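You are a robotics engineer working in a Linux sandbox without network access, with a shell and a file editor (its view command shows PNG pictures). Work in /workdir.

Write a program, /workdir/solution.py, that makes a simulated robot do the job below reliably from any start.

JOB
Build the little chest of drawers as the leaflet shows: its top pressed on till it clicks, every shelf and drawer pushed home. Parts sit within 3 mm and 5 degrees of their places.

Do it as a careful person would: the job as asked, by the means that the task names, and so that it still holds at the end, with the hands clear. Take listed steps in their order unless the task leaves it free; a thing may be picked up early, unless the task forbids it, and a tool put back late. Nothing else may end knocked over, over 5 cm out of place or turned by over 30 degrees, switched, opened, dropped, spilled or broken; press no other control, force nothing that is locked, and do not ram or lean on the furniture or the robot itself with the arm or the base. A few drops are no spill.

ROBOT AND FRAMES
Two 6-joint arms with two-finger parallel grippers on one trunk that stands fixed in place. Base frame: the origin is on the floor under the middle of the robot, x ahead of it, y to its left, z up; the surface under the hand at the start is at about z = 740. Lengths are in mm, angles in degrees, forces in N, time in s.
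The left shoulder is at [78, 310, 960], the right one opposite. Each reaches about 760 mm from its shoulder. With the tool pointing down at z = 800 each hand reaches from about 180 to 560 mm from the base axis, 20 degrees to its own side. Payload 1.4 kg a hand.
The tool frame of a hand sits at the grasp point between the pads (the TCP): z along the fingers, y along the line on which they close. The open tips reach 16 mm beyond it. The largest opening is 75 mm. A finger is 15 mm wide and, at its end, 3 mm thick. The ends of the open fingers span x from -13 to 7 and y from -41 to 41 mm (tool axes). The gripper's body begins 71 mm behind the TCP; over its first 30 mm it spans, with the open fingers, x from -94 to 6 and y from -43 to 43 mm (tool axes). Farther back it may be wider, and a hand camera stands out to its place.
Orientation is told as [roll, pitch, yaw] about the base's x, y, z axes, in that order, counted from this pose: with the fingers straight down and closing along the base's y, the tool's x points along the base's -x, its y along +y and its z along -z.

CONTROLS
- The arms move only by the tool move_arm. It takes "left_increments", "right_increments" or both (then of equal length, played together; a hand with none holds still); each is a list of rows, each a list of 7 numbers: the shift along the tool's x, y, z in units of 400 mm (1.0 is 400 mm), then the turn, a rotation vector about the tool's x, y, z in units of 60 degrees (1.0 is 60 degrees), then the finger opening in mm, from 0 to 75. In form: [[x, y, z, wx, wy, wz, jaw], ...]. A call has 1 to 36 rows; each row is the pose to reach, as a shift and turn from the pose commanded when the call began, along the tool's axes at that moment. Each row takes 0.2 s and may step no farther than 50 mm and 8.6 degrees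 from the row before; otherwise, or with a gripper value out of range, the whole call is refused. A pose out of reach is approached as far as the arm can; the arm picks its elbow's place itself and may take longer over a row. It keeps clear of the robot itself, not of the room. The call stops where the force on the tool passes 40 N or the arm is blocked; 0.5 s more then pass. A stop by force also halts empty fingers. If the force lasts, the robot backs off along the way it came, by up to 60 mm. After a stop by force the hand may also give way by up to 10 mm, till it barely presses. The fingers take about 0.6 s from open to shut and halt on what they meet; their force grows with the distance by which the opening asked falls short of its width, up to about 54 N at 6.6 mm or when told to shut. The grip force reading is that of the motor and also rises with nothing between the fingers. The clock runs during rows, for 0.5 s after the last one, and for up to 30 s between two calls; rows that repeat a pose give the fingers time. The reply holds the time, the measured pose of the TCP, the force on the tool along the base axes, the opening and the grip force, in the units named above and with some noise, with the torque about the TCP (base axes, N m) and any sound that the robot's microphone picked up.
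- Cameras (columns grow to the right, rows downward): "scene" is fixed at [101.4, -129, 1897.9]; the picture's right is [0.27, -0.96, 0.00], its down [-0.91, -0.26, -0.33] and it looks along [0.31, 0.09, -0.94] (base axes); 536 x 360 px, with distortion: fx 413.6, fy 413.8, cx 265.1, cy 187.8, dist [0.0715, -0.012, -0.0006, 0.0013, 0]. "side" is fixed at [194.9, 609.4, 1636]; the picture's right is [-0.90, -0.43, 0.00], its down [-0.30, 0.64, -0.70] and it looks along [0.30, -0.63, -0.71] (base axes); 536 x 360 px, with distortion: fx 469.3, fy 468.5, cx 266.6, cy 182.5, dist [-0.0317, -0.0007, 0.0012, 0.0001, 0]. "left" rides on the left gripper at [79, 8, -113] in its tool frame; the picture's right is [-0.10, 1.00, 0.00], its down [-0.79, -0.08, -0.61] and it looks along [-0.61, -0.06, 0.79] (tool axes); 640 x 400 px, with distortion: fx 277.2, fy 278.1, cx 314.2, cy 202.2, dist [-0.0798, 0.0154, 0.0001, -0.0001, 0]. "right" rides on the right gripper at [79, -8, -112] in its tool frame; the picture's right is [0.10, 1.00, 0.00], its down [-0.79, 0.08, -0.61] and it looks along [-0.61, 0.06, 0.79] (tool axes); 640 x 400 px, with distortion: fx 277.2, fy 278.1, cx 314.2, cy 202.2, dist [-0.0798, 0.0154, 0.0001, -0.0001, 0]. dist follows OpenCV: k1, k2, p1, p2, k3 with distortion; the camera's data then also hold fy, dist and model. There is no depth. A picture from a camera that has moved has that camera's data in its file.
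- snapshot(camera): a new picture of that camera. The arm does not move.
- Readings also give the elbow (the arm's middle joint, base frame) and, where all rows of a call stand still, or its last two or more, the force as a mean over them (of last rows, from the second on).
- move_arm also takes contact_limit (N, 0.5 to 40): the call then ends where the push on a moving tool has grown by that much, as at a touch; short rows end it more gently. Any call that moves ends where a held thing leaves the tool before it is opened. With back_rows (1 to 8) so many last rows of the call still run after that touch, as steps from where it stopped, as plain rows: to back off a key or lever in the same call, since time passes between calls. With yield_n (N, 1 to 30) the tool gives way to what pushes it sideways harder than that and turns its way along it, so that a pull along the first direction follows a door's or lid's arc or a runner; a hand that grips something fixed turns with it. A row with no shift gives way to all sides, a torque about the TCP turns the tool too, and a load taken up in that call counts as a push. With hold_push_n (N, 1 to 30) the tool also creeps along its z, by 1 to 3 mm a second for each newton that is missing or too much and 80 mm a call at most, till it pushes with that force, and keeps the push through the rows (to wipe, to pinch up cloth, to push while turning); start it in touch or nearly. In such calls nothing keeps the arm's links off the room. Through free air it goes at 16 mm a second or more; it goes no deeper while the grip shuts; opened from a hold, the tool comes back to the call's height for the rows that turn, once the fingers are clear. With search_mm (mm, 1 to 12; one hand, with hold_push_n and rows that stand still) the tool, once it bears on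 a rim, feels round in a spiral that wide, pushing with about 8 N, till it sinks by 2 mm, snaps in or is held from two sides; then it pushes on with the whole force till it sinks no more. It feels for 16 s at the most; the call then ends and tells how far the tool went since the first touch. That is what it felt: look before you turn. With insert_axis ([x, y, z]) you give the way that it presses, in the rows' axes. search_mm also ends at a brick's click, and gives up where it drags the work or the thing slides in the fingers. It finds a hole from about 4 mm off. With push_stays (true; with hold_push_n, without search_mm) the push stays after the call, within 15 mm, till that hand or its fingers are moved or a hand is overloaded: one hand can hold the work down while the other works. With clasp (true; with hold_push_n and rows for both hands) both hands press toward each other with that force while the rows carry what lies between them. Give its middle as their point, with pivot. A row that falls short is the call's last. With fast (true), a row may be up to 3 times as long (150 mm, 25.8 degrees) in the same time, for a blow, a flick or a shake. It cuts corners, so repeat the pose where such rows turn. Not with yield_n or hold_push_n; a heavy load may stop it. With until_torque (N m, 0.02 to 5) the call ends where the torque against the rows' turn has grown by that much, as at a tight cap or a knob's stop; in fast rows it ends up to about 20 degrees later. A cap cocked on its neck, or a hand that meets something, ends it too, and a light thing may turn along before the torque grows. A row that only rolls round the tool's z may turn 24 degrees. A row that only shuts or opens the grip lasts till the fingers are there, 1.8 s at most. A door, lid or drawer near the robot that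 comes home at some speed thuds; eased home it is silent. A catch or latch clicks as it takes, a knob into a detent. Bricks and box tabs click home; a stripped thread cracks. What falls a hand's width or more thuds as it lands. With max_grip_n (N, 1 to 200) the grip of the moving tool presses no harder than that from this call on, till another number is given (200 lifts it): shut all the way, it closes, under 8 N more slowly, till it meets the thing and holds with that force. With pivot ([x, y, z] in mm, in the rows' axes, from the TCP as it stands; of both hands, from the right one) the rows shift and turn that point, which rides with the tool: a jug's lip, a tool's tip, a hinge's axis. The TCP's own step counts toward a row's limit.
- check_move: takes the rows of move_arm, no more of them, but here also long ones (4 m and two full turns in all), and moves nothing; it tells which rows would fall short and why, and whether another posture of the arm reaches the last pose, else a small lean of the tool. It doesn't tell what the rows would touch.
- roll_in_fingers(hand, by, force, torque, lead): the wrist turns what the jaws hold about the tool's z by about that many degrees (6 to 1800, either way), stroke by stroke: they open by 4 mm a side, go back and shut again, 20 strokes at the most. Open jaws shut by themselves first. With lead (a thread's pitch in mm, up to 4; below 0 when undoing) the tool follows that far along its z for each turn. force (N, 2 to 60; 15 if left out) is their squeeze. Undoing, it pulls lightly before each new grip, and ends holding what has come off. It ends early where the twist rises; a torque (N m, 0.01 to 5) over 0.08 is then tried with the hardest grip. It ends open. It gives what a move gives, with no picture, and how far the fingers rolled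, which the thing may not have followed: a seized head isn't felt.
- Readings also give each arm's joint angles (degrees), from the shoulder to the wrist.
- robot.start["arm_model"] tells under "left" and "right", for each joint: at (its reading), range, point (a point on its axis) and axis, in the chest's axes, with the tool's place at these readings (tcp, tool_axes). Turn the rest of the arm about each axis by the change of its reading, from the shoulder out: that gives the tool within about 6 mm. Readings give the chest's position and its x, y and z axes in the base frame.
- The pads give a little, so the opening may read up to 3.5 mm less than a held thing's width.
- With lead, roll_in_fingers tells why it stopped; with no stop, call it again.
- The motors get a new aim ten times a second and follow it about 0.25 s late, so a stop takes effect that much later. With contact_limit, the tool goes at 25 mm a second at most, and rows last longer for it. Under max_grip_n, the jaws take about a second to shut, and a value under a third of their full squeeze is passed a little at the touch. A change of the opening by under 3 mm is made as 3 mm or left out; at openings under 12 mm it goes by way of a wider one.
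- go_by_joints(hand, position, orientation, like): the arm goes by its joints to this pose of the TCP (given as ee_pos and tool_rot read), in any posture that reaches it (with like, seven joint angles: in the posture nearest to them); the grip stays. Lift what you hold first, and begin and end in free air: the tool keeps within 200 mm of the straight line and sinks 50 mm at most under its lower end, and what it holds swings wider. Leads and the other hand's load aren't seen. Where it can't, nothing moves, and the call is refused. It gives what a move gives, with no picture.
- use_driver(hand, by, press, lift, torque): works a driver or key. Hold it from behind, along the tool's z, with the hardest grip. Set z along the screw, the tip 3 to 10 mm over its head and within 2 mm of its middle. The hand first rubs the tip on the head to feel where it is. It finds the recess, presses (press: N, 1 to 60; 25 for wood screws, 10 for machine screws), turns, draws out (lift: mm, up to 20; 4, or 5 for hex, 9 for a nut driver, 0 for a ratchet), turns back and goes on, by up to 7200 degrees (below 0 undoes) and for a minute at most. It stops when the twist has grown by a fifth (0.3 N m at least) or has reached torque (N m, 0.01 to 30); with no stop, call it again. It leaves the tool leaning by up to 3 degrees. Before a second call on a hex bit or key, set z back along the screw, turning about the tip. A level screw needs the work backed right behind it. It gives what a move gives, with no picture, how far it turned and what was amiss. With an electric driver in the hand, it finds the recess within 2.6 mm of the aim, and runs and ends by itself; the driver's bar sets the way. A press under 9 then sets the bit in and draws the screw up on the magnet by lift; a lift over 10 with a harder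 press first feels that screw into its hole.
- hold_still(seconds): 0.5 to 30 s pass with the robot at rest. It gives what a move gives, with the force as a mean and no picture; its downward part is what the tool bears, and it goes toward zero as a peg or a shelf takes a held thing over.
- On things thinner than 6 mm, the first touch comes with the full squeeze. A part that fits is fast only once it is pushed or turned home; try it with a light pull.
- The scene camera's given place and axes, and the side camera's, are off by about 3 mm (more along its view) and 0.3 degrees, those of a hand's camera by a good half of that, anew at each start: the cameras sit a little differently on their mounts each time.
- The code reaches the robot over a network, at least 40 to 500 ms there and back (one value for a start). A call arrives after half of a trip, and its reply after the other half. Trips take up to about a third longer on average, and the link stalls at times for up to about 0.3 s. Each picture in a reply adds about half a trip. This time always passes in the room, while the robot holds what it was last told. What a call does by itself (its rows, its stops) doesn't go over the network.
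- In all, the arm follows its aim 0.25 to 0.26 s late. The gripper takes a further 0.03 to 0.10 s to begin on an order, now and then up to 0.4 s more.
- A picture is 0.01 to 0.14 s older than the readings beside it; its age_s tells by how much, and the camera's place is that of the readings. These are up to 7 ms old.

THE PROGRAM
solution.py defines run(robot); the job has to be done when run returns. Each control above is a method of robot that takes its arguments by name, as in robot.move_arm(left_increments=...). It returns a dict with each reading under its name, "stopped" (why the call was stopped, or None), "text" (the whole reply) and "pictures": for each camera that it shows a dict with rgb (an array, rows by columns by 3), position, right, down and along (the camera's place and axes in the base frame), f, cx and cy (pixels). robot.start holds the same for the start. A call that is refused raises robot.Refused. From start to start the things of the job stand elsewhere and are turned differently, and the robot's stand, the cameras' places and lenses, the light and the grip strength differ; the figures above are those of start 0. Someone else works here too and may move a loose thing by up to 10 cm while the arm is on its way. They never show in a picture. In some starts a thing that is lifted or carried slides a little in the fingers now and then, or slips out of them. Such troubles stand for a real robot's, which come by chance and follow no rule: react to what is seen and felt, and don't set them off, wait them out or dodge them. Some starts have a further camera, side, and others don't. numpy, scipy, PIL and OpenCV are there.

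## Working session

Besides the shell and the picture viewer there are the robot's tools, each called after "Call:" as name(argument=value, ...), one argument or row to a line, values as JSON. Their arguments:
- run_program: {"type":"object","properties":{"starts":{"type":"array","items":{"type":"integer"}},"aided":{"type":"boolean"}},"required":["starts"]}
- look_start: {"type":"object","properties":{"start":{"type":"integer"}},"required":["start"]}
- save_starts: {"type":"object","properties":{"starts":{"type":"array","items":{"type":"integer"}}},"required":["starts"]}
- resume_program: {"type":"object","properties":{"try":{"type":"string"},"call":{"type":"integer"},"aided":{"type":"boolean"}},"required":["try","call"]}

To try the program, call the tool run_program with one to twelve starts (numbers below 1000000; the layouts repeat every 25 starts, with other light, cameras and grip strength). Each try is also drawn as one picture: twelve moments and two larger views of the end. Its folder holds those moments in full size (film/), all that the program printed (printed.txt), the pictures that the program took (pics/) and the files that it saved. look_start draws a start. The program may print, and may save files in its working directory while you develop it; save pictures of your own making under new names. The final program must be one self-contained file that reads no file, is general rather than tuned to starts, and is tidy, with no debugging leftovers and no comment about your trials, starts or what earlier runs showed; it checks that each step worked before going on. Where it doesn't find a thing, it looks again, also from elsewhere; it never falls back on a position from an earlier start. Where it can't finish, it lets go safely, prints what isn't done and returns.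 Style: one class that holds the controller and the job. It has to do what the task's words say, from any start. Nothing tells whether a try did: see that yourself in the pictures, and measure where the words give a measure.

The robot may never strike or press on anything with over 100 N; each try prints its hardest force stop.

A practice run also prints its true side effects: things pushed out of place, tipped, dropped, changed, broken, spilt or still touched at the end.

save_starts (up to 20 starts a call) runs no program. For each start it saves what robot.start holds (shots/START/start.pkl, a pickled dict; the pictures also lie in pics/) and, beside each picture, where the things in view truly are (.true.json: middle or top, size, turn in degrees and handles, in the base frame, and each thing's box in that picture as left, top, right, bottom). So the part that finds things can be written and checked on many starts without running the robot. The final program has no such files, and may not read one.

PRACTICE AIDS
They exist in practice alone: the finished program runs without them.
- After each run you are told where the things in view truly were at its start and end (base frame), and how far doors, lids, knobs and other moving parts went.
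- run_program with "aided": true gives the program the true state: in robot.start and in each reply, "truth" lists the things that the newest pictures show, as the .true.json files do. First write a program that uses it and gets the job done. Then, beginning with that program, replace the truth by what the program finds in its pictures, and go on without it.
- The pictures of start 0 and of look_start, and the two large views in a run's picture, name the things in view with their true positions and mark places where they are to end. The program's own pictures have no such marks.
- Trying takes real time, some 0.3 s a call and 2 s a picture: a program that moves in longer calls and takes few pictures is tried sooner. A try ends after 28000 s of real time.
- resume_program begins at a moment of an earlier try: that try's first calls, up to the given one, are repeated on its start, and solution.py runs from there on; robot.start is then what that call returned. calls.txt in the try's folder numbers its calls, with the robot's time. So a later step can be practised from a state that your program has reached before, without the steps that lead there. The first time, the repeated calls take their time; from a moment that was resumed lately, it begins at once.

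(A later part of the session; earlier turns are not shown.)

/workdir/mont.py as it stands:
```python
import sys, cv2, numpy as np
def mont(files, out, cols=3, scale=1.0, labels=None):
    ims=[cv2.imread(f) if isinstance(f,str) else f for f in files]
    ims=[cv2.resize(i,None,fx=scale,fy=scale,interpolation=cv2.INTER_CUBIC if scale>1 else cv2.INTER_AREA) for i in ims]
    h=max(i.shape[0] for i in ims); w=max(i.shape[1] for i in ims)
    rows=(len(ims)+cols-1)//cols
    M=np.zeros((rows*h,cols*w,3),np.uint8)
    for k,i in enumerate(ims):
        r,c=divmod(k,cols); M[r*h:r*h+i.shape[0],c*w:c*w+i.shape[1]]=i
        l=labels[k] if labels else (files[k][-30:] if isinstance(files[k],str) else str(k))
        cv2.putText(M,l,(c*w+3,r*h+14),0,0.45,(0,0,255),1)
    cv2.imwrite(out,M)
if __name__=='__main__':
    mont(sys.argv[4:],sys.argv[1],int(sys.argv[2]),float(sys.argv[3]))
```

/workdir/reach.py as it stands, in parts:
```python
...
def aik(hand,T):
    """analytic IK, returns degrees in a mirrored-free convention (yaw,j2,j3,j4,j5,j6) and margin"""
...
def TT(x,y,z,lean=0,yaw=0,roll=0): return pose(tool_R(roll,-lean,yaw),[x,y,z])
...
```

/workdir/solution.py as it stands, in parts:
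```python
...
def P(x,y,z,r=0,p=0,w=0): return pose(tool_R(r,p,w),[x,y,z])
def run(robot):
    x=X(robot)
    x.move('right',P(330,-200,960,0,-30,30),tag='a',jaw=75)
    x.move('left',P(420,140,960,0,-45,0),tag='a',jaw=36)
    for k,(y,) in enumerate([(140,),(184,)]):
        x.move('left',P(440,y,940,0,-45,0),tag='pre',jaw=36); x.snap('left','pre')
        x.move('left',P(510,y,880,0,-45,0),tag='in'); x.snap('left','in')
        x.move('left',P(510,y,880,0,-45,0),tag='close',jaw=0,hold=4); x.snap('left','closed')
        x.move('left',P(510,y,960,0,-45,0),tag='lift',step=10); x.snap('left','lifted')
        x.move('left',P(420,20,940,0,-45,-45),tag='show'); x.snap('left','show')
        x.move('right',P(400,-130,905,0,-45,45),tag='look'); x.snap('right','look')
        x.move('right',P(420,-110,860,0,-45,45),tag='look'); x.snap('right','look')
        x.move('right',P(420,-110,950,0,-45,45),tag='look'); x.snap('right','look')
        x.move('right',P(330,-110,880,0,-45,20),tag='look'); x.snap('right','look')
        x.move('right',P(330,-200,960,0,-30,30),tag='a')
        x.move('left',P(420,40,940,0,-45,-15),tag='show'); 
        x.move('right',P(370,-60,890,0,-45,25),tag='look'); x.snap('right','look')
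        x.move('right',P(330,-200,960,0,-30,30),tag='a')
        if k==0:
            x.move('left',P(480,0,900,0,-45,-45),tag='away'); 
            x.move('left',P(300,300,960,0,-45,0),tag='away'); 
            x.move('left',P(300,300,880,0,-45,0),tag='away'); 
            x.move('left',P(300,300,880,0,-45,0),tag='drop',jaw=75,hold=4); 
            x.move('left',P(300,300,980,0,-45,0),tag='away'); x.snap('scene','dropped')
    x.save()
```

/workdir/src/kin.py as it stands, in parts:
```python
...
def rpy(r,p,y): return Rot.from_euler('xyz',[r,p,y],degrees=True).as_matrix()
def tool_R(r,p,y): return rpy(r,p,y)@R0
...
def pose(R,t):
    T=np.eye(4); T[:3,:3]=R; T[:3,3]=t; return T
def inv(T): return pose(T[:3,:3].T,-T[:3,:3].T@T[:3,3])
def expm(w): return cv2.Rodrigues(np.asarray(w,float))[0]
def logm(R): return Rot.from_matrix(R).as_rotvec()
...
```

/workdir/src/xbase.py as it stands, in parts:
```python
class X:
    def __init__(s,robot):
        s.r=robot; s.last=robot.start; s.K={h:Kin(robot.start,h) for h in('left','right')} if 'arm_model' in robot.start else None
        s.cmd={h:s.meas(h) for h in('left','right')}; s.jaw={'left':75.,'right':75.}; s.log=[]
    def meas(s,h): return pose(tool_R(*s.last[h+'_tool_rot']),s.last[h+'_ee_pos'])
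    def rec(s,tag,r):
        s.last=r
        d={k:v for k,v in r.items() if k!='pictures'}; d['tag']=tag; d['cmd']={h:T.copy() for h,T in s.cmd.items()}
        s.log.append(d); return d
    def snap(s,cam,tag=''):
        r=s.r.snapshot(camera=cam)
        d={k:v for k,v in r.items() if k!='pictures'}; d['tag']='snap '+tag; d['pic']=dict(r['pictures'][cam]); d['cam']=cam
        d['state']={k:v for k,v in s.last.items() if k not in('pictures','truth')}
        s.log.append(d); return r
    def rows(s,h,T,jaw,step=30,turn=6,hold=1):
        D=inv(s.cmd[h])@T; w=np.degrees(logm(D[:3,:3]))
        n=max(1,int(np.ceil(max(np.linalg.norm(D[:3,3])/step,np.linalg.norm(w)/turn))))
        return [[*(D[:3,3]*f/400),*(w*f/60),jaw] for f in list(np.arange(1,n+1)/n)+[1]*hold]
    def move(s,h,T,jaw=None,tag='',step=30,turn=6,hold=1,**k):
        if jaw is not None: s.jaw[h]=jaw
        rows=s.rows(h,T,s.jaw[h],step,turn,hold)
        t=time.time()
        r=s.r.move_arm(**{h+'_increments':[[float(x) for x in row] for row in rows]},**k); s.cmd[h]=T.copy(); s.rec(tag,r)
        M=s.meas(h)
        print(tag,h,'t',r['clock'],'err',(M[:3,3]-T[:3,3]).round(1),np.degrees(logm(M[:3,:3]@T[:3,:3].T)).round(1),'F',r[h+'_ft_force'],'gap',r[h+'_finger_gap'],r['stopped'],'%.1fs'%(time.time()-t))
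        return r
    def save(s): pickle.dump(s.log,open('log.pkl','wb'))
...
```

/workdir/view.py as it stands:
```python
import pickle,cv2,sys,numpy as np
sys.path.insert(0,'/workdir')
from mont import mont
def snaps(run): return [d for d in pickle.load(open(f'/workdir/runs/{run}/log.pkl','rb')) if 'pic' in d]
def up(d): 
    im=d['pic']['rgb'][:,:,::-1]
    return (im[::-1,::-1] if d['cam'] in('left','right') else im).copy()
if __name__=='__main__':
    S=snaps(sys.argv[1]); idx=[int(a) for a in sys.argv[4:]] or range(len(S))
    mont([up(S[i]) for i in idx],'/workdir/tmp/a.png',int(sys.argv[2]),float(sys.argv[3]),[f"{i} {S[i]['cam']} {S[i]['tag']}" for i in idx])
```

View /workdir/tmp/a.png

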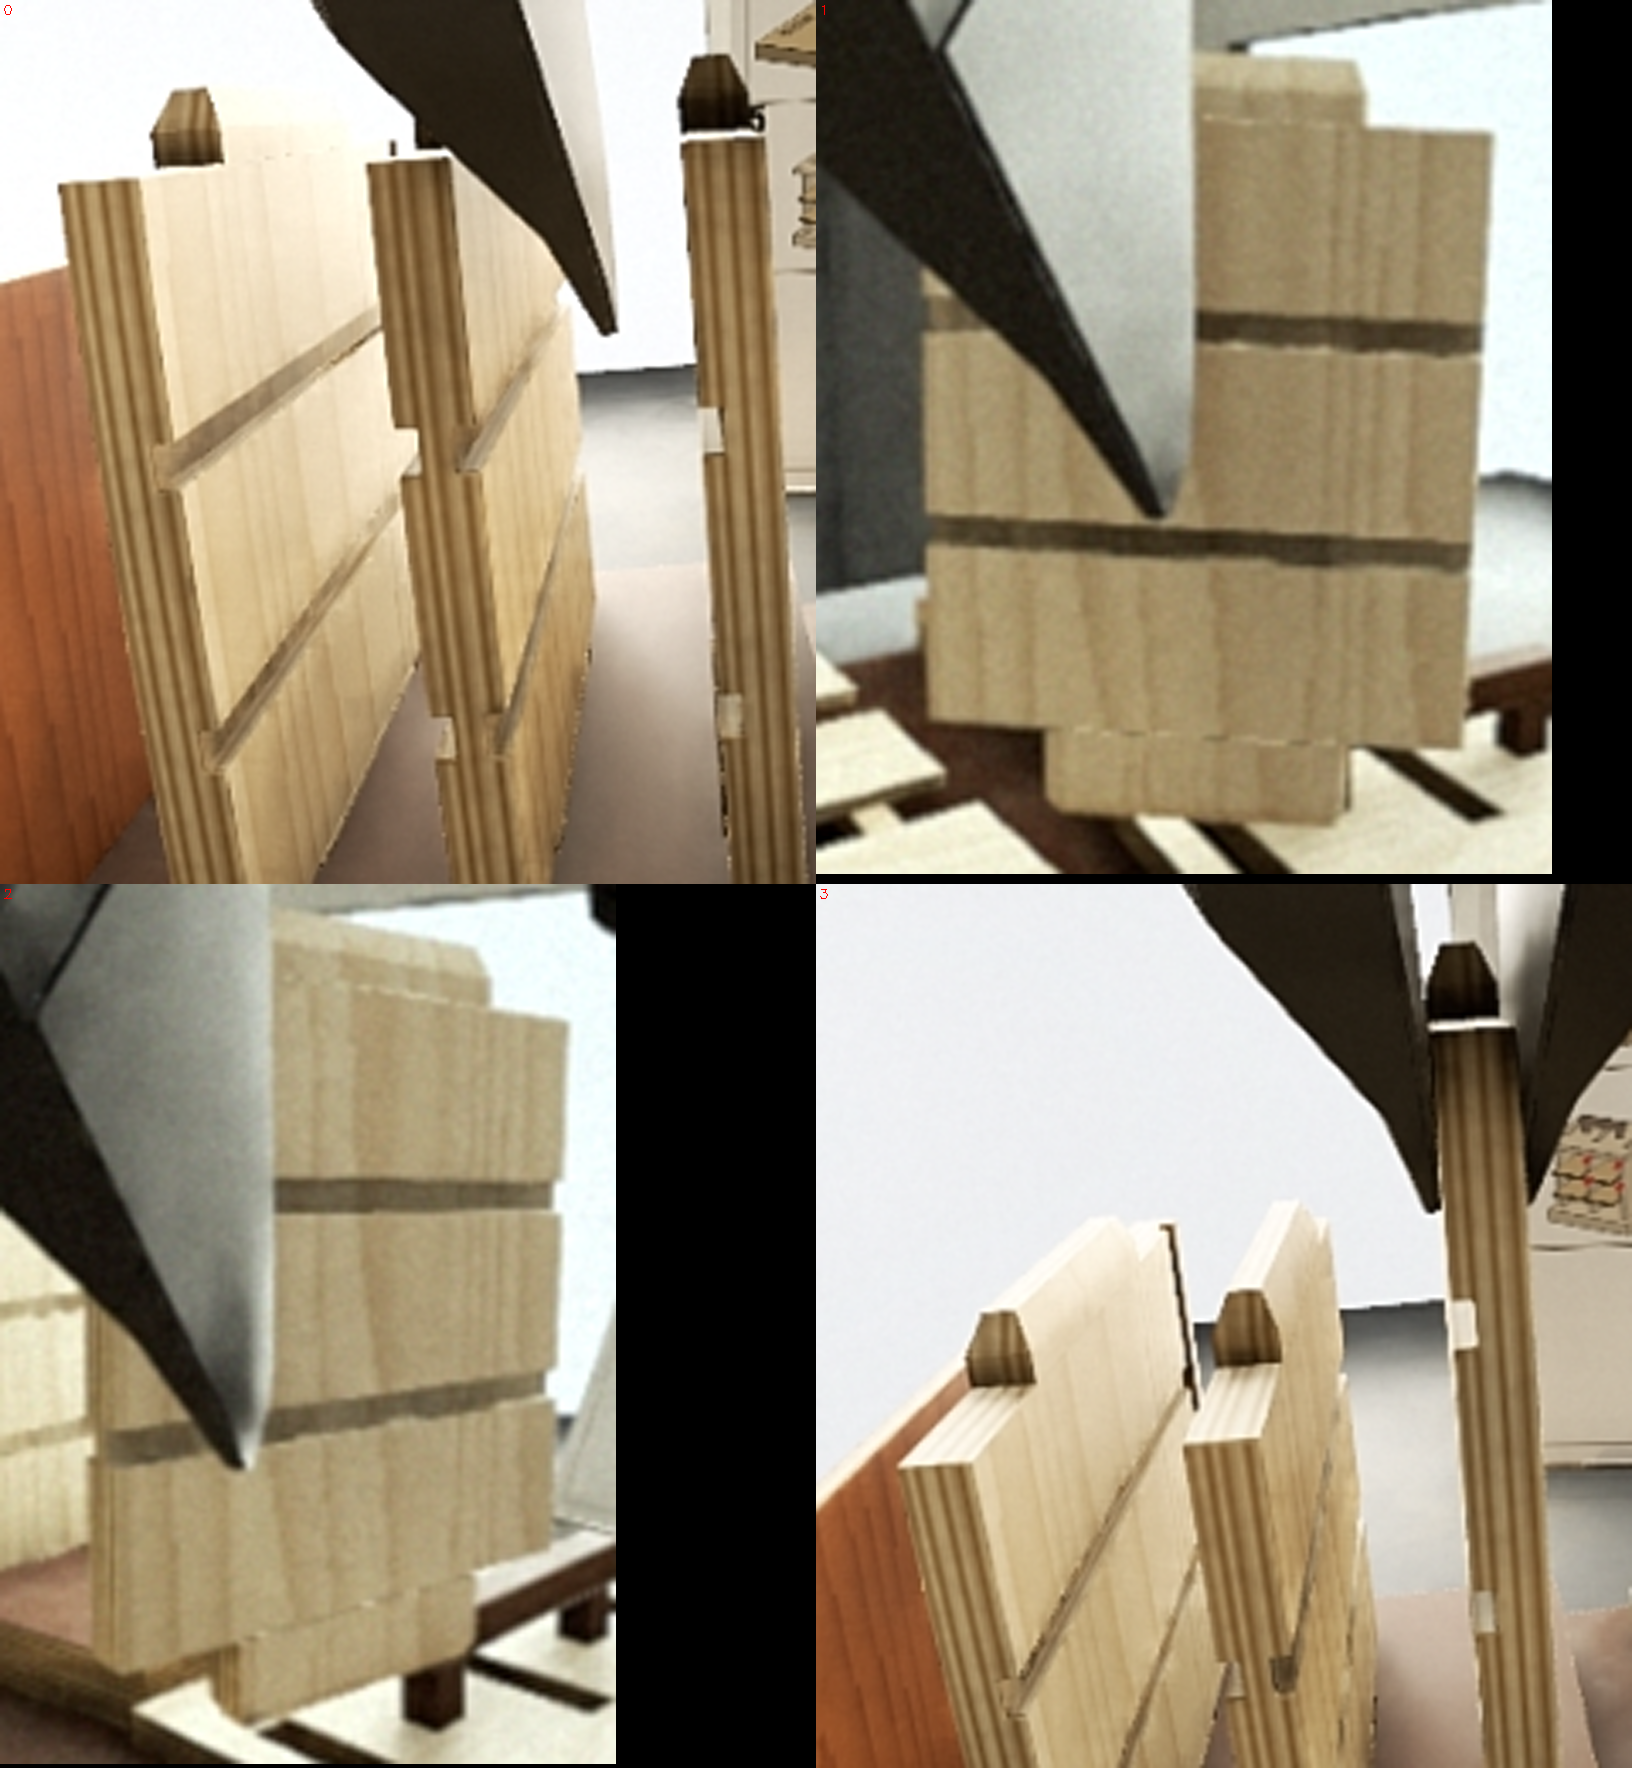

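```bash
cd /workdir; cat > tmp/g.py <<'E'
import sys; sys.path[:0]=['/workdir/src','/workdir']
from kin import *
from view import *
np.set_printoptions(precision=1,suppress=True,linewidth=170)
Xs={}
for h in('left','right'):
    L=[]
    for s in range(25):
        e=pickle.load(open(f'shots/{s}/start.pkl','rb')); p=e['pictures'][h]
        C=pose(np.c_[p['right'],p['down'],p['along']],p['position']); T=pose(tool_R(*e[h+'_tool_rot']),e[h+'_ee_pos']); X=inv(T)@C
        L.append(np.r_[X[:3,3],np.degrees(logm(X[:3,:3]))])
    L=np.array(L); print(h,L.mean(0).round(2).tolist(),L.std(0).round(2).tolist()); m=L.mean(0); Xs[h]=pose(expm(np.radians(m[3:])),m[:3])
Km=np.array([[277.2,0,314.2],[0,278.1,202.2],[0,0,1]]); D=np.array([-0.0798,0.0154,0.0001,-0.0001,0])
def ray(h,u,v,s):
    p=np.array([[[639-((u+.5)/s-.5),399-((v+.5)/s-.5)]]]); n=cv2.undistortPoints(p,Km,D)[0,0]; return Xs[h][:3,3],Xs[h][:3,:3]@[*n,1]
for u,v,y in ((607,546,37.5),(465,243,37.5),(495,292,37.5),(622,165,37.5),(622,500,37.5),(565,165,37.5),(953,574,-37.5),(980,265,-37.5),(947,530,-37.5),(1075,330,-37.5),(1105,272,-37.5)):
    o,d=ray('right',u,v,2.4); print(u,v,o+d*(y-o[1])/d[1])
for u,v in ((335,243),(360,295),(480,410),(1275,240),(1245,290),(1200,355),(1040,475),(795,245),(1030,240),(500,160),(795,170),(1145,85),(470,45)):
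    o,d=ray('right',u,v,2.4); print(u,v,[(o+d*(x-o[0])/d[0]) for x in (6,0)],o+d*(-71-o[2])/d[2])
E
python3 tmp/g.py
```

```text
left [79.01, 7.76, -111.54, -28.44, -31.37, 91.76] [0.43, 0.53, 0.2, 0.06, 0.08, 0.06]
right [78.94, -7.75, -112.97, -30.57, -27.72, 81.08] [0.6, 0.51, 0.15, 0.06, 0.07, 0.07]
607 546 [ 6.9 37.5 11.5]
465 243 [ 12.4  37.5 -67.5]
495 292 [ 10.3  37.5 -58.6]
622 165 [-49.1  37.5 -45.8]
622 500 [-6.2 37.5 12.4]
565 165 [-21.7  37.5 -59.8]
953 574 [  6.8 -37.5  10.9]
980 265 [-41.6 -37.5 -31.9]
947 530 [ -6.2 -37.5  13.9]
1075 330 [ 13.1 -37.5 -60.6]
1105 272 [ 14.3 -37.5 -69.8]
335 243 [array([  6. ,  61.6, -62.5]), array([  0. ,  67.3, -58.4])] [ 18.3  50.  -71. ]
360 295 [array([  6. ,  62.4, -53.6]), array([  0. ,  68.2, -48.7])] [ 27.4  41.8 -71. ]
480 410 [array([  6. ,  52. , -29.5]), array([  0. ,  56.9, -22.7])] [ 42.3  22.3 -71. ]
1275 240 [array([  6. , -59.5, -70.7]), array([  0. , -63.7, -67.2])] [  6.6 -59.1 -71. ]
1245 290 [array([  6. , -59.6, -63.4]), array([  0. , -63.9, -59.4])] [ 17.1 -51.7 -71. ]
1200 355 [array([  6. , -59.1, -52.4]), array([  0. , -63.4, -47.4])] [ 28.4 -43.3 -71. ]
1040 475 [array([  6. , -45.5, -23.4]), array([  0. , -48.6, -16. ])] [ 44.8 -25.4 -71. ]
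795 245 [array([  6. ,  -2.5, -65.1]), array([  0. ,  -2. , -61.1])] [ 15.   -3.1 -71. ]
1030 240 [array([  6. , -30.9, -67.9]), array([  0. , -32.8, -64.2])] [ 11.  -29.3 -71. ]
500 160 [array([  6. ,  33. , -74.9]), array([  0. ,  36.4, -71.8])] [ -1.5  37.2 -71. ]
795 170 [array([  6. ,  -2.3, -74.9]), array([  0. ,  -1.8, -71.8])] [ -1.5  -1.7 -71. ]
1145 85 [array([  6. , -37.4, -86.5]), array([  0. , -39.9, -84.3])] [-36.5 -54.7 -71. ]
470 45 [array([  6. ,  32.3, -87.7]), array([  0. ,  35.6, -85.6])] [-42.1  58.7 -71. ]
```

```bash
cd /workdir
cat > src/vis0.py <<'E'
from scipy.spatial import ConvexHull
from scipy.ndimage import gaussian_filter1d
MOUNT={'left':pose(expm(np.radians([-28.44,-31.37,91.76])),[79.0,7.76,-111.54]),'right':pose(expm(np.radians([-30.57,-27.72,81.08])),[78.94,-7.75,-112.97])}
def box(x0,x1,y0,y1,z0,z1): return np.array([[x,y,z] for x in(x0,x1) for y in(y0,y1) for z in(z0,z1)],float)
def unit(v): return v/np.maximum(np.linalg.norm(v,axis=-1,keepdims=True),1e-9)
def apply(T,p): return p@T[:3,:3].T+T[:3,3]
def twist(d): return pose(expm(d[3:]),d[:3])
def flat(x,y,z,yaw): return pose(rpy(0,0,yaw),[x,y,z])
class Shape:
    def __init__(s,pieces,edges=True):
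        s.pieces=pieces; s.planes=[]; cand=[]
        for pts in pieces:
            h=ConvexHull(pts); eq=np.unique(h.equations.round(6),axis=0); s.planes.append(eq)
            v=pts[h.vertices]; on=np.abs(v@eq[:,:3].T+eq[:,3])<1e-3
            cand+=[(v[i],v[j]) for i in range(len(v)) for j in range(i) if (on[i]&on[j]).sum()>=2]
        n=max(len(e) for e in s.planes)
        s.planes=np.array([np.vstack([e]+[e[:1]]*(n-len(e))) for e in s.planes])
        allp=np.vstack(pieces); s.lo,s.hi=allp.min(0),allp.max(0)
        s.a=s.b=np.zeros((0,3))
        if edges: s.find_edges(cand,allp)
    def inside(s,p):
        return ((np.einsum('...k,spk->...sp',p,s.planes[:,:,:3])+s.planes[:,:,3]).max(-1)<1e-6).any(-1)
    def find_edges(s,cand,allp):
        ang=(np.arange(24)+.37)*np.pi/12; out={}
        for a,b in cand:
            L=np.linalg.norm(b-a); t=(b-a)/L
            if t[np.argmax(np.abs(t))]<0: a,b,t=b,a,-t
            u=unit(np.cross(t,np.eye(3)[np.argmin(np.abs(t))])); ring=0.2*(np.cos(ang)[:,None]*u+np.sin(ang)[:,None]*np.cross(t,u))
            cut=np.unique(np.clip(np.r_[0,L,(allp-a)@t],0,L).round(3))
            fill=s.inside(a+((cut[1:]+cut[:-1])/2)[:,None,None]*t+ring).sum(1)
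            key=tuple((np.r_[t,a-(a@t)*t].round(2)+0.).tolist())
            out.setdefault(key,(t,a-(a@t)*t,[]))[2].extend((a@t+c0,a@t+c1) for c0,c1,f in zip(cut,cut[1:],fill) if f not in(0,12,24))
        A=[];B=[]
        for t,o,spans in out.values():
            merged=[]
            for c0,c1 in sorted(spans):
                if merged and c0<merged[-1][1]+.01: merged[-1][1]=max(c1,merged[-1][1])
                else: merged.append([c0,c1])
            for c0,c1 in merged:
                if c1-c0>2.4: A.append(o+c0*t);B.append(o+c1*t)
        s.a,s.b=np.array(A),np.array(B)
    def hit(s,o,d,grow=-0.03):
        """first hit parameter along rays o+t d (body frame), inf where none"""
        res=np.full(len(d),np.inf)
        with np.errstate(divide='ignore',invalid='ignore'):
            t0,t1=(s.lo-grow-o)/d,(s.hi+grow-o)/d
            k=np.flatnonzero(np.minimum(t0,t1).max(1)<np.maximum(t0,t1).min(1))
            if len(k):
                N=s.planes[:,:,:3]; den=np.einsum('nk,spk->nsp',d[k],N); t=-(N@o+s.planes[:,:,3]-grow)/den
                tin=np.where(den<0,t,-np.inf).max(2); tout=np.where(den>=0,t,np.inf).min(2)
                res[k]=np.where((tin<tout)&(tout>0),tin,np.inf).min(1)
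        return res
def hand_shape(gap):
    g=gap/2; F=np.array([[8,0,15],[-8,0,16],[-52,0,-46],[-92,0,-68],[12,0,-75],[8,3.5,15],[-8,3.5,16],[7,14.5,-29],[7,24,-52],[7,25,-70],[-60,25,-70]],float)+[0,g,0]
    return Shape([F,F*[1,-1,1],box(-94,10,-44,44,-150,-63)],False)
class Cam:
    def __init__(s,pic):
        s.f=np.array([pic['f'],pic.get('fy',pic['f'])]); s.c=np.array([pic['cx'],pic['cy']]); s.k=np.array(pic.get('dist',np.zeros(5)),float)
        u,_,vt=np.linalg.svd(np.c_[pic['right'],pic['down'],pic['along']]); s.T=pose(u@vt,pic['position']); s.rgb=pic['rgb']; s.h,s.w=s.rgb.shape[:2]
        im=s.rgb.astype(np.float32); lum=np.log(im.mean(2)+30); ch=(im-im.mean(2,keepdims=True))/(im.mean(2,keepdims=True)+30)
        s.im=np.dstack([lum,(ch[...,0]-ch[...,2])*1.0,ch[...,1]*1.5]).astype(np.float32)
    def px(s,p):
        z=np.maximum(p[...,2:],1.); n=p[...,:2]/z; r=np.minimum((n*n).sum(-1,keepdims=True),3.); k=s.k
        x,y=n[...,:1],n[...,1:]
        n=n*(1+r*(k[0]+r*(k[1]+r*k[4])))+np.concatenate([2*k[2]*x*y+k[3]*(r+2*x*x),k[2]*(r+2*y*y)+2*k[3]*x*y],-1)
        return n*s.f+s.c
    def rays(s,uv):
        K=np.array([[s.f[0],0,s.c[0]],[0,s.f[1],s.c[1]],[0,0,1]])
        n=cv2.undistortPointsIter(np.asarray(uv,float).reshape(-1,1,2),K,s.k,None,None,(3,20,1e-6))[:,0]; return np.c_[n,np.ones(len(n))]
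    def chunks(s,T,bodies,blockers,length=9):
        """visible edge pieces: body index, ends in the body frame"""
        Ci=inv(T); I=[];A=[];B=[];W=[];E=[]
        for i,(sh,Tb) in enumerate(bodies):
            M=Ci@Tb; a,b=apply(M,sh.a),apply(M,sh.b)
            n=np.clip(np.linalg.norm(s.px(a)-s.px(b),axis=1)/length,0,60); n=np.where((n>.4)&(np.maximum(a[:,2],b[:,2])>20),np.maximum(n.round(),1),0).astype(int)
            e=np.repeat(np.arange(len(n)),n); j=np.arange(len(e))-np.repeat(np.cumsum(n)-n,n)
            za,zb=np.maximum(a[e,2],20),np.maximum(b[e,2],20)
            f0,f1=[(f*za/(f*za+(1-f)*zb))[:,None] for f in((j+.12)/n[e],(j+.88)/n[e])]
            p,q=sh.a[e]*(1-f0)+sh.b[e]*f0,sh.a[e]*(1-f1)+sh.b[e]*f1
            I.append(np.full(len(e),i));A.append(p);B.append(q);E.append(e);W.append(np.stack([apply(Tb,p),apply(Tb,q)],1))
        I,A,B,W,E=map(np.concatenate,(I,A,B,W,E))
        c=apply(Ci,W); uv=s.px(c); ok=((c[...,2]>20)&(uv>3).all(-1)&(uv<[s.w-4,s.h-4]).all(-1)&(np.linalg.norm(c[...,:2],axis=-1)<1.7*c[...,2])).all(1)
        for group,grow in((blockers,1.5),(bodies,-.03)):
            for sh,Tb in group:
                k=np.flatnonzero(ok); o=apply(inv(Tb),T[:3,3]); d=(W[k].reshape(-1,3)-T[:3,3])@Tb[:3,:3]
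                ok[k]=(sh.hit(o,d,grow)>1-.3/np.linalg.norm(d,axis=1)).reshape(-1,2).all(1)
        return I[ok],A[ok],B[ok],E[ok]
    def profile(s,p,q,reach,step=.5):
        t=unit(q-p); n=np.c_[-t[:,1],t[:,0]]; off=np.arange(-reach-2,reach+2.01,step); f=np.linspace(0,1,6)
        g=((p[:,None]+f[:,None]*(q-p)[:,None])[:,:,None]+off[:,None]*n[:,None,None]).astype(np.float32).reshape(len(p),-1,2)
        v=cv2.remap(s.im,g,None,cv2.INTER_LINEAR,borderMode=cv2.BORDER_REPLICATE).reshape(len(p),6,len(off),3).mean(1)
        d=gaussian_filter1d(v,.7/step,axis=1,order=1)/step; m=int(2/step)
        return n,off[m:-m],d[:,m:-m]
E
cat > geo.py <<'E'
import sys; sys.path[:0]=['/workdir/src','/workdir']
exec(open('/workdir/src/kin.py').read()); exec(open('/workdir/src/vis0.py').read())
from view import snaps, mont
np.set_printoptions(precision=2,suppress=True,linewidth=170)
G=dict(p_x0=-34.,p_x1=30.,p_w=6.5,p_y=66.,p_d=21.,
 t_x0=-30.,t_x1=34.,t_w=6.5,t_y=66.,t_h=12.,h_l=48.,h_w=8.,h_z=32.,h_x=0.,h_p=36.,h_pw=6.,h_pl=6.,
 r_u0=5.,r_u1=168.,r_v0=270.,r_v1=436.,l_u0=-125.,l_u1=-55.,l_w=4.,l_v0=104.,l_v1=438.,
 s_t0=-32.,s_t1=32.,s_u0=-32.,s_u1=32.,s_h=130.,s_b=20.,g_1=39.5,g_2=84.,g_w=7.,g_d=3.,b_0=58.,b_1=65.,b_d=3.,s_c=3.,s_ch=7.,
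 d_l=116.,d_w=4.,d_f=6.,d_bw=4.,d_b=4.)
def slab(x0,x1,y0,y1,z0,z1,mx0,mx1,ys,w):
    P=[box(x0,mx0,y0,y1,z0,z1),box(mx1,x1,y0,y1,z0,z1)]; e=[y0,*[y+k*w for y in ys for k in(-1,1)],y1]
    return P+[box(mx0,mx1,e[i],e[i+1],z0,z1) for i in range(0,len(e),2)]
def panel(g,left,right,back):
    """left/right: grooves on the +y / -y face"""
    P=[]; x1=g['b_0'] if back else 58.; zs=[0,g['g_1'],g['g_1']+g['g_w'],g['g_2'],g['g_2']+g['g_w'],g['s_h']]
    for i in range(5):
        d=g['g_d']*(i%2); P.append(box(-58,x1,-6+d*right,6-d*left,zs[i],zs[i+1]))
    if back: P+=[box(x1,g['b_1'],-6+g['b_d']*right,6-g['b_d']*left,0,g['s_h']),box(g['b_1'],70,-6,6,0,g['s_h'])]
    b=g['s_b']; top=163-b; c=g['s_c']
    P.append(np.vstack([box(g['s_t0'],g['s_t1'],-6,6,-b+3,0),box(g['s_t0']+2,g['s_t1']-2,-4,4,-b,0)]))
    P.append(np.vstack([box(g['s_u0'],g['s_u1'],-6,6,g['s_h'],top-g['s_ch']),box(g['s_u0']+c,g['s_u1']-c,-6+c,6-c,g['s_h'],top)]))
    return P
def pieces(g):
    S={}
    S['plinth']=slab(-74,74,-84,84,24-g['p_d'],24,g['p_x0'],g['p_x1'],[-g['p_y'],0,g['p_y']],g['p_w'])+[box(-74,74,-84,84,0,24-g['p_d'])]
    hx=g['h_x']
    S['top']=slab(-70,70,-84,84,0,g['t_h'],g['t_x0'],g['t_x1'],[-g['t_y'],0,g['t_y']],g['t_w'])+[box(hx-g['h_w'],hx+g['h_w'],-g['h_l'],g['h_l'],g['h_z'],44)]+[box(hx-g['h_pw'],hx+g['h_pw'],k*g['h_p']-g['h_pl'],k*g['h_p']+g['h_pl'],g['t_h'],g['h_z']) for k in(-1,1)]
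    S['board']=[box(-170,170,-440,440,-9,0),box(g['r_u0'],g['r_u1'],g['r_v0'],g['r_v1'],0,22)]+[box(u-g['l_w'],u+g['l_w'],g['l_v0'],g['l_v1'],0,9) for u in(g['l_u0'],g['l_u1'])]
    S['sideL']=panel(g,0,1,1);S['sideR']=panel(g,1,0,1);S['div']=panel(g,1,1,0)
    S['back']=[box(-3,3,-63.5,63.5,0,130)];S['shelf']=[box(-58,58,-30,30,0,6)]
    L=g['d_l'];w=g['d_w'];x0=65-L
    S['drawer']=[box(x0,65,-26,26,0,g['d_b']),box(x0,65,-26,-26+w,g['d_b'],38),box(x0,65,26-w,26,g['d_b'],38),box(x0,x0+g['d_f'],-26+w,26-w,g['d_b'],38),box(65-g['d_bw'],65,-26+w,26-w,g['d_b'],38)]
    return S
def shapes(g): return {k:Shape(v) for k,v in pieces(g).items()}
KNOB=Shape([box(-65,-51,-8,8,11,27)],False)
def layout0(bx=465,by=-150):
    W=[('board',flat(bx,by,749,0)),('plinth',flat(bx+65,by-10,749,0)),('top',flat(bx+80,by+177,749,-90)),('sideL',flat(bx+85,by+378,771,0)),('div',flat(bx+85,by+334,771,0)),('sideR',flat(bx+85,by+290,771,0)),('back',flat(bx+85,by+417,755,-90))]
    W+=[('shelf',flat(bx-90,by+142+86*k,758,0)) for k in range(4)]
    return W
DR0=[('drawer',flat(x,y,749,a+90)) for x,y,a in((439,-551,160),(542.5,-310,-90),(381,-281,-16),(552,-557,-156),(543,-395,-90),(383,-395,-90))]
def draw(cam,T,bodies,blockers,scale=2,flip=True,crop=None):
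    I,A,B,E=cam.chunks(T,bodies,blockers,5); im=cv2.resize(cam.rgb[:,:,::-1],None,fx=scale,fy=scale,interpolation=cv2.INTER_CUBIC)
    for i,a,b in zip(I,A,B):
        M=inv(T)@bodies[i][1]; p,q=[(((cam.px(apply(M,x))+.5)*scale-.5)*16).round().astype(int) for x in(a,b)]
        cv2.line(im,tuple(p),tuple(q),(255,0,255) if i%2 else (0,255,0),1,cv2.LINE_AA,4)
    im=im[::-1,::-1].copy() if flip else im
    return im if crop is None else im[int(crop[1]*scale):int(crop[3]*scale),int(crop[0]*scale):int(crop[2]*scale)]
def skew_jac(cam,pc,n):
    """d(normal offset)/d(point in camera frame)"""
    base=cam.px(pc); return np.stack([((cam.px(pc+e*.05)-base)*n).sum(1)/.05 for e in np.eye(3)],1)
def fit_cam(cam,T,bodies,blockers,sig=(6,3),rounds=((40,3),(14,1.5),(5,0),(3,0),(2,0)),rng=np.random.default_rng(0)):
    T0=T.copy(); S=np.r_[[sig[0]]*3,[np.radians(sig[1])]*3]
    for reach,blur in rounds:
        I,A,B,E=cam.chunks(T,bodies,blockers); M=np.array([inv(T)@b[1] for b in bodies])[I]
        a,b=[np.einsum('nij,nj->ni',M[:,:3,:3],x)+M[:,:3,3] for x in(A,B)]; m=(a+b)/2
        n,off,d=cam.profile(cam.px(a),cam.px(b),reach); r=np.linalg.norm(d,axis=2)
        g=skew_jac(cam,m,n); J=-np.c_[g,np.cross(m,g)]
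        if blur:
            sc=r/(r+.1); sc=gaussian_filter1d(sc,blur*1.2,axis=1)-gaussian_filter1d(sc,blur*6,axis=1); mu=np.zeros(6); C=np.diag(S**2)*(reach/40)**2
            for it in range(7):
                x=rng.multivariate_normal(mu,C,1500 if it==0 else 400); k=np.clip(((x@J.T+reach)*2).round().astype(int),0,len(off)-1)
                v=sc[np.arange(len(J)),k].sum(1); e=x[np.argsort(-v)[:30]]; mu=e.mean(0); C=np.cov(e.T)*1.2+C*.03
            T=T@twist(mu)
        else:
            pk=(r[:,1:-1]>r[:,:-2])&(r[:,1:-1]>=r[:,2:]); w=np.where(pk,r[:,1:-1],0)*np.exp(-.5*(off[1:-1]/(reach*.6))**2); k=w.argmax(1)+1; i=np.arange(len(k))
            y=off[k]+.25*(r[i,k-1]-r[i,k+1])/np.minimum(r[i,k-1]-2*r[i,k]+r[i,k+1],-1e-6); st=np.where(w.max(1)>0,r[i,k],0); w0=st**2/(st**2+.06**2); x=np.zeros(6)
            for it in range(6):
                res=y-J@x; w=w0/(1+(res/(.25*reach))**2)**2; H=J.T@(J*w[:,None])+np.diag(1/S**2)*.1; x=np.linalg.solve(H,J.T@(w*y))
            T=T@twist(x)
    return T,dict(I=I,A=A,B=B,E=E,n=n,res=y-J@x,w=w,w0=w0,H=H,uv=cam.px(m)+n*y[:,None],ok=w.sum()/len(w))
def hands(st,T=None,cam=None):
    out=[]
    for h in('left','right'):
        Th=T@inv(MOUNT[h]) if h==cam else pose(tool_R(*st[h+'_tool_rot']),st[h+'_ee_pos'])
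        out.append((hand_shape(st[h+'_finger_gap']),Th))
    return out
if __name__=='__main__':
    t=time.time(); SH=shapes(G); print(time.time()-t,{k:len(v.a) for k,v in SH.items()})
    bodies=[(SH[n],T) for n,T in layout0()+DR0]; ims=[]
    for d in snaps('004_start0')[2:]:
        cam=Cam(d['pic']); t=time.time(); T,inf=fit_cam(cam,cam.T,bodies,hands(d['state'],cam.T,d['cam']))
        T,inf=fit_cam(cam,T,bodies,hands(d['state'],T,d['cam']),rounds=((3,0),(2,0)))
        print(d['tag'],T[:3,3]-cam.T[:3,3],np.degrees(logm(T[:3,:3]@cam.T[:3,:3].T)),inf['ok'],len(inf['w']),time.time()-t)
        ims.append(draw(cam,T,bodies,hands(d['state'],T,d['cam']),1.5))
    mont(ims[:2]+ims[3:],'tmp/a.png',2,1)
E
python3 geo.py
```

```text
0.0918734073638916 {'plinth': 48, 'top': 84, 'board': 48, 'sideL': 88, 'sideR': 88, 'div': 100, 'back': 12, 'shelf': 12, 'drawer': 24}
snap pl [ 0.37 -1.42  2.11] [ 1.47  1.17 -3.54] 0.4097264834017896 686 0.15370750427246094
snap pl2 [-0.57 -0.75  2.43] [ 1.9   1.63 -3.23] 0.34880307941256583 758 0.1694166660308838
snap rack [-6.23 -1.4  -0.07] [-0.3  -2.24  0.73] 0.3819236419729591 645 0.13846898078918457
snap rack2 [-5.44 -2.4   1.09] [-0.67 -1.87  0.56] 0.3437278642488287 764 0.15515971183776855
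snap rack3 [-3.82 -4.55  3.21] [-0.88 -3.57  0.47] 0.36620455406781754 699 0.14980411529541016
snap shelf [-5.92 -2.84 -0.39] [-0.55 -2.06  0.72] 0.4147550853748493 403 0.10439705848693848
snap top [-5.54 -2.64 -1.74] [-0.87 -1.71  0.73] 0.3336367255559007 852 0.18758416175842285
```

View /workdir/tmp/a.png

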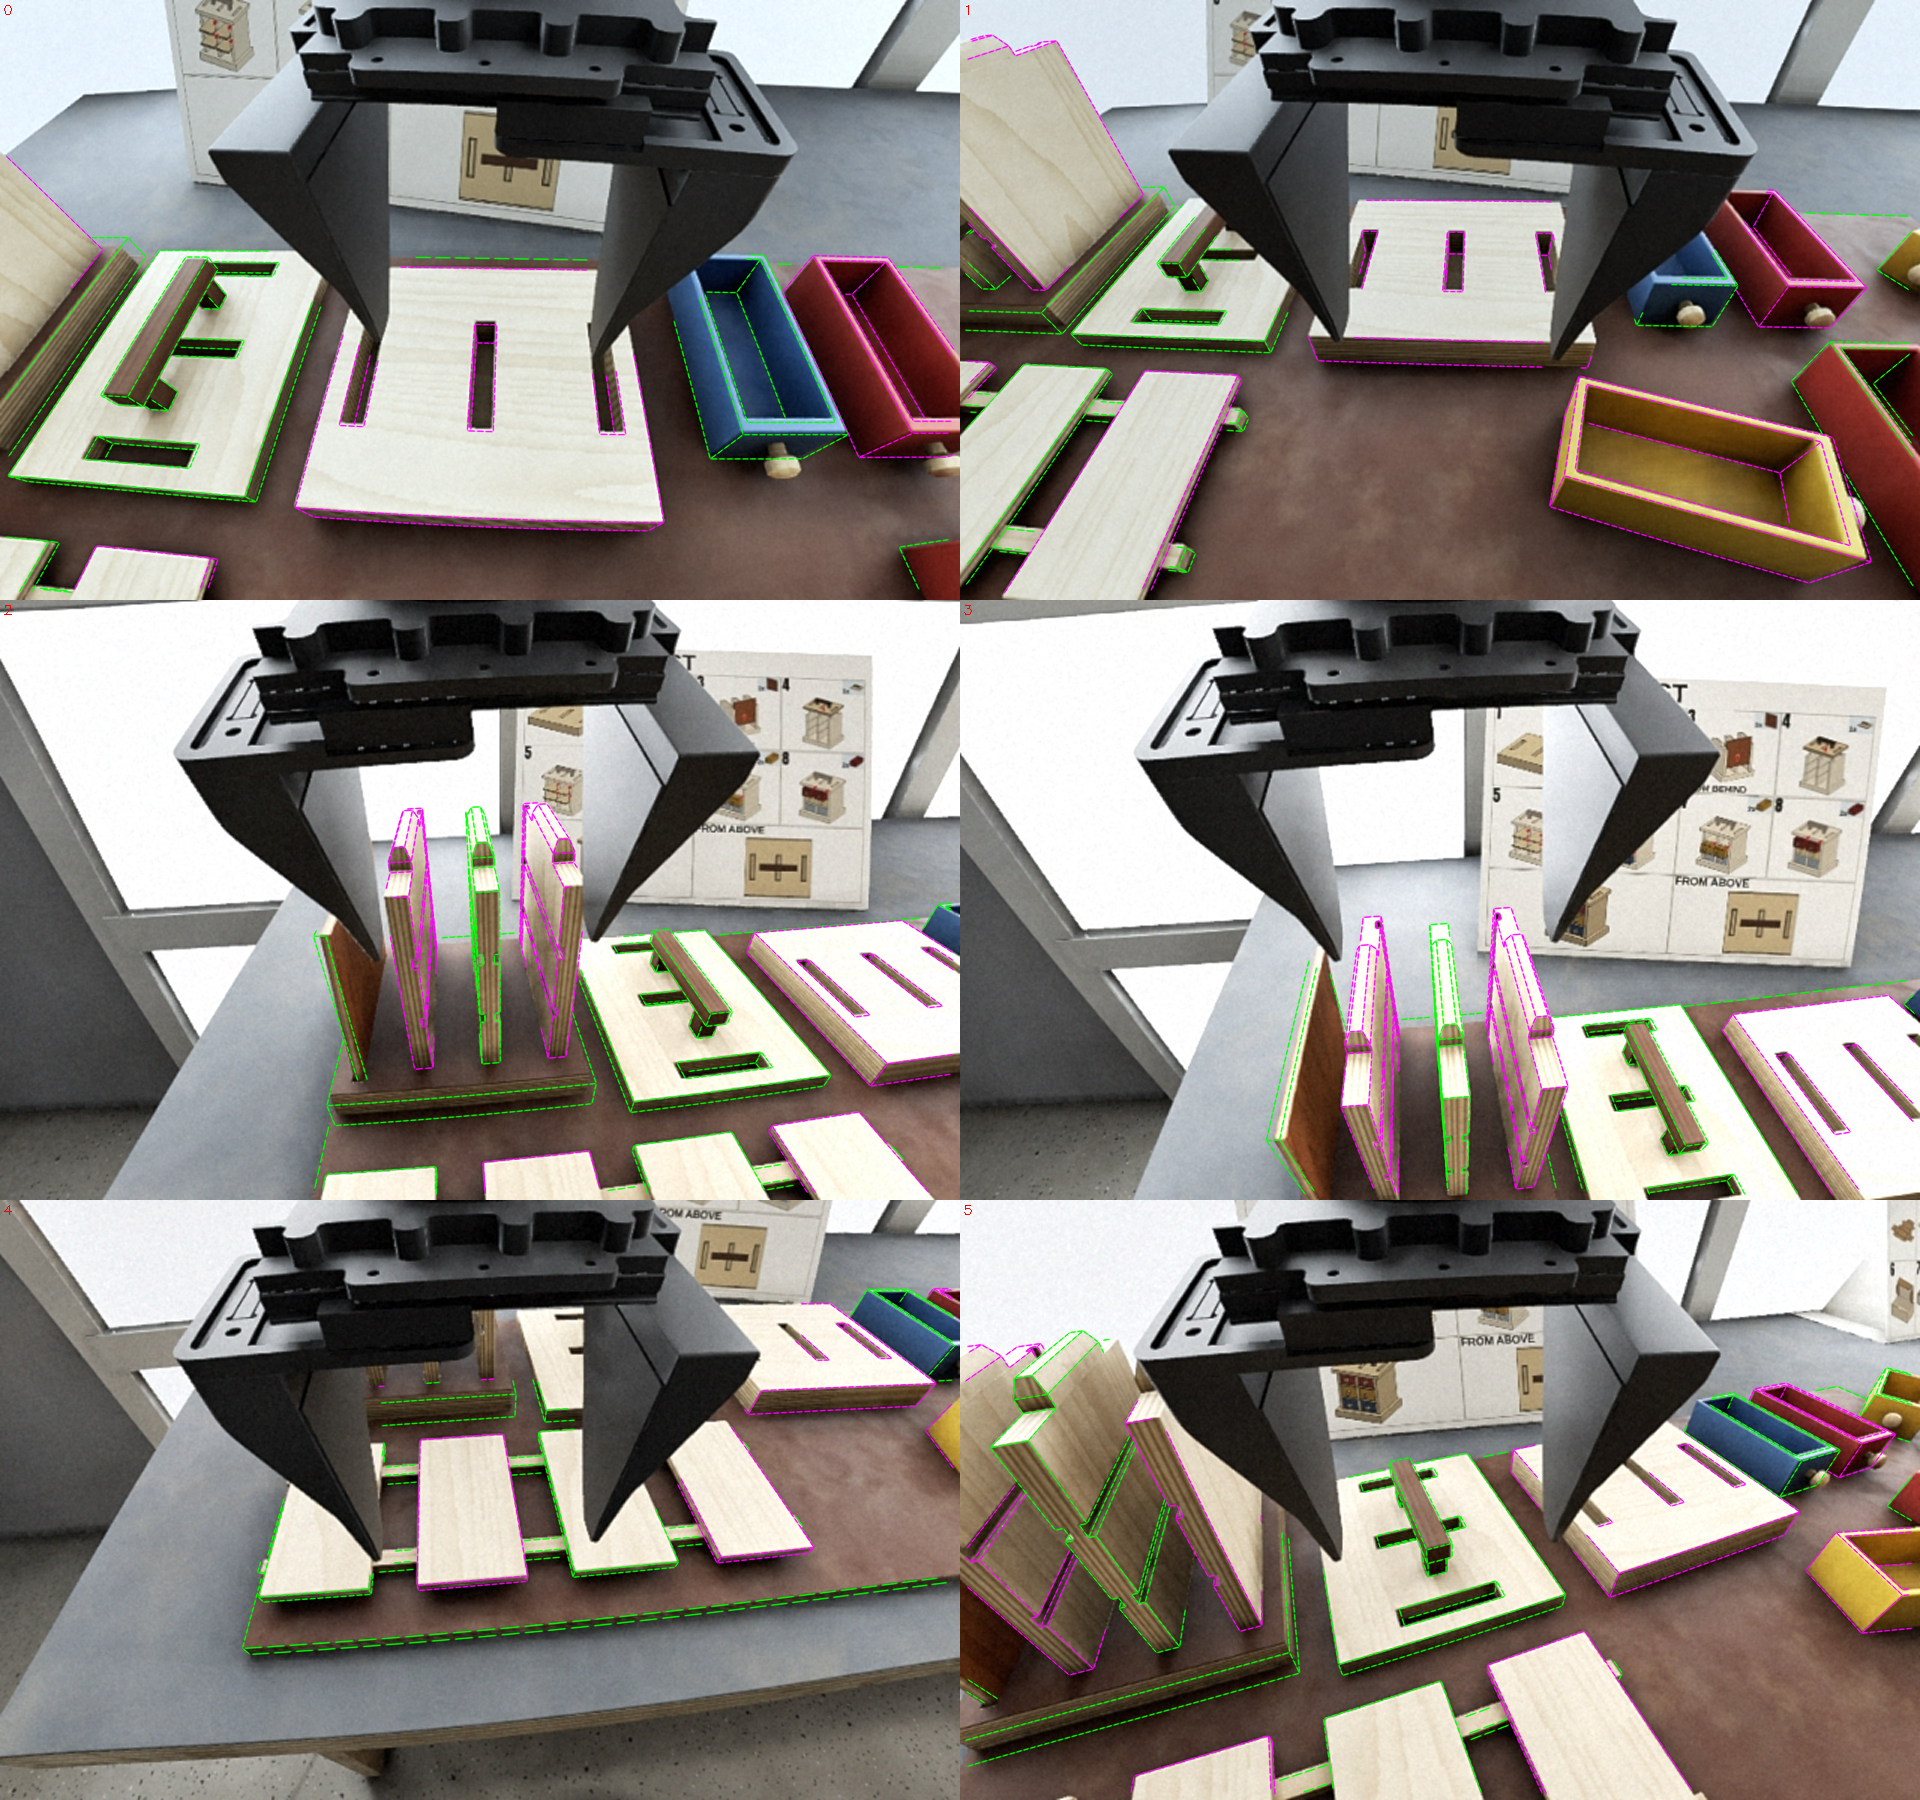

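```bash
cd /workdir; sed -i "s/^        print(tag,h,'t'/        if s.verbose: print(tag,h,'t'/; s/^class X:/class X:\n    verbose=False/" src/xbase.py; python3 - <<'E'
from reach import *
rng=np.random.default_rng(1); out={}
for h,sg in(('left',1),('right',-1)):
    L=[]
    while len(L)<26:
        x,y,z=rng.uniform(270,560),(rng.uniform(-120,330) if h=='left' else rng.uniform(-520,60)),rng.uniform(850,1010)
        if h=='left' and x>400 and y>0: z=max(z,965)
        if h=='right' and x>400 and y>-20: z=max(z,965)
        lean,yaw,roll=rng.uniform(0,50),rng.uniform(-70,40) if h=='left' else rng.uniform(-50,80),rng.uniform(-10,10)
        T=TT(x,y,z,lean,yaw,roll); q,m=aik(h,T)
        if m<30: continue
        c=T[:3,3]+T[:3,:3]@[79,0,-113]; d=T[:3,:3]@[-.3,0,.95]; p=c+d*(770-c[2])/d[2]
        if not(330<p[0]<680 and -500<p[1]<260) or c[0]<170: continue
        L.append([round(v) for v in(x,y,z,roll,-lean,yaw)])
    out[h]=L
open('src/x4.py','w').write('POSES='+repr(out)+'''
def run(robot):
    x=X(robot)
    x.move('left',P(280,450,1000),jaw=0); x.move('right',P(280,-480,1000),jaw=0)
    for h in('left','right'):
        for i,p in enumerate(POSES[h]):
            c=x.cmd[h].copy(); c[2,3]=max(c[2,3],980); x.move(h,c,step=45,hold=0)
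            x.move(h,P(p[0],p[1],max(p[2],980),*p[3:]),step=45,turn=8,hold=0)
            x.move(h,P(*p),hold=2,jaw=75 if i%2 else 0); x.snap(h,'p%d'%i)
            if i%9==0:
                for k,dd in enumerate(([0,15,0,0,0,4],[0,-15,0,0,0,-4],[15,0,0,4,0,0],[-15,0,0,-4,0,0])):
                    x.move(h,P(*(np.array(p)+dd))); x.move(h,P(*p),hold=2); x.snap(h,'p%d_%d'%(i,k))
        c=x.cmd[h].copy(); c[2,3]=1000; x.move(h,c); x.move(h,P(280,450 if h=='left' else -480,1000))
    x.snap('scene'); x.save()
''')
E
cat src/kin.py src/xbase.py src/x4.py > solution.py
```

```text
(no output)
```

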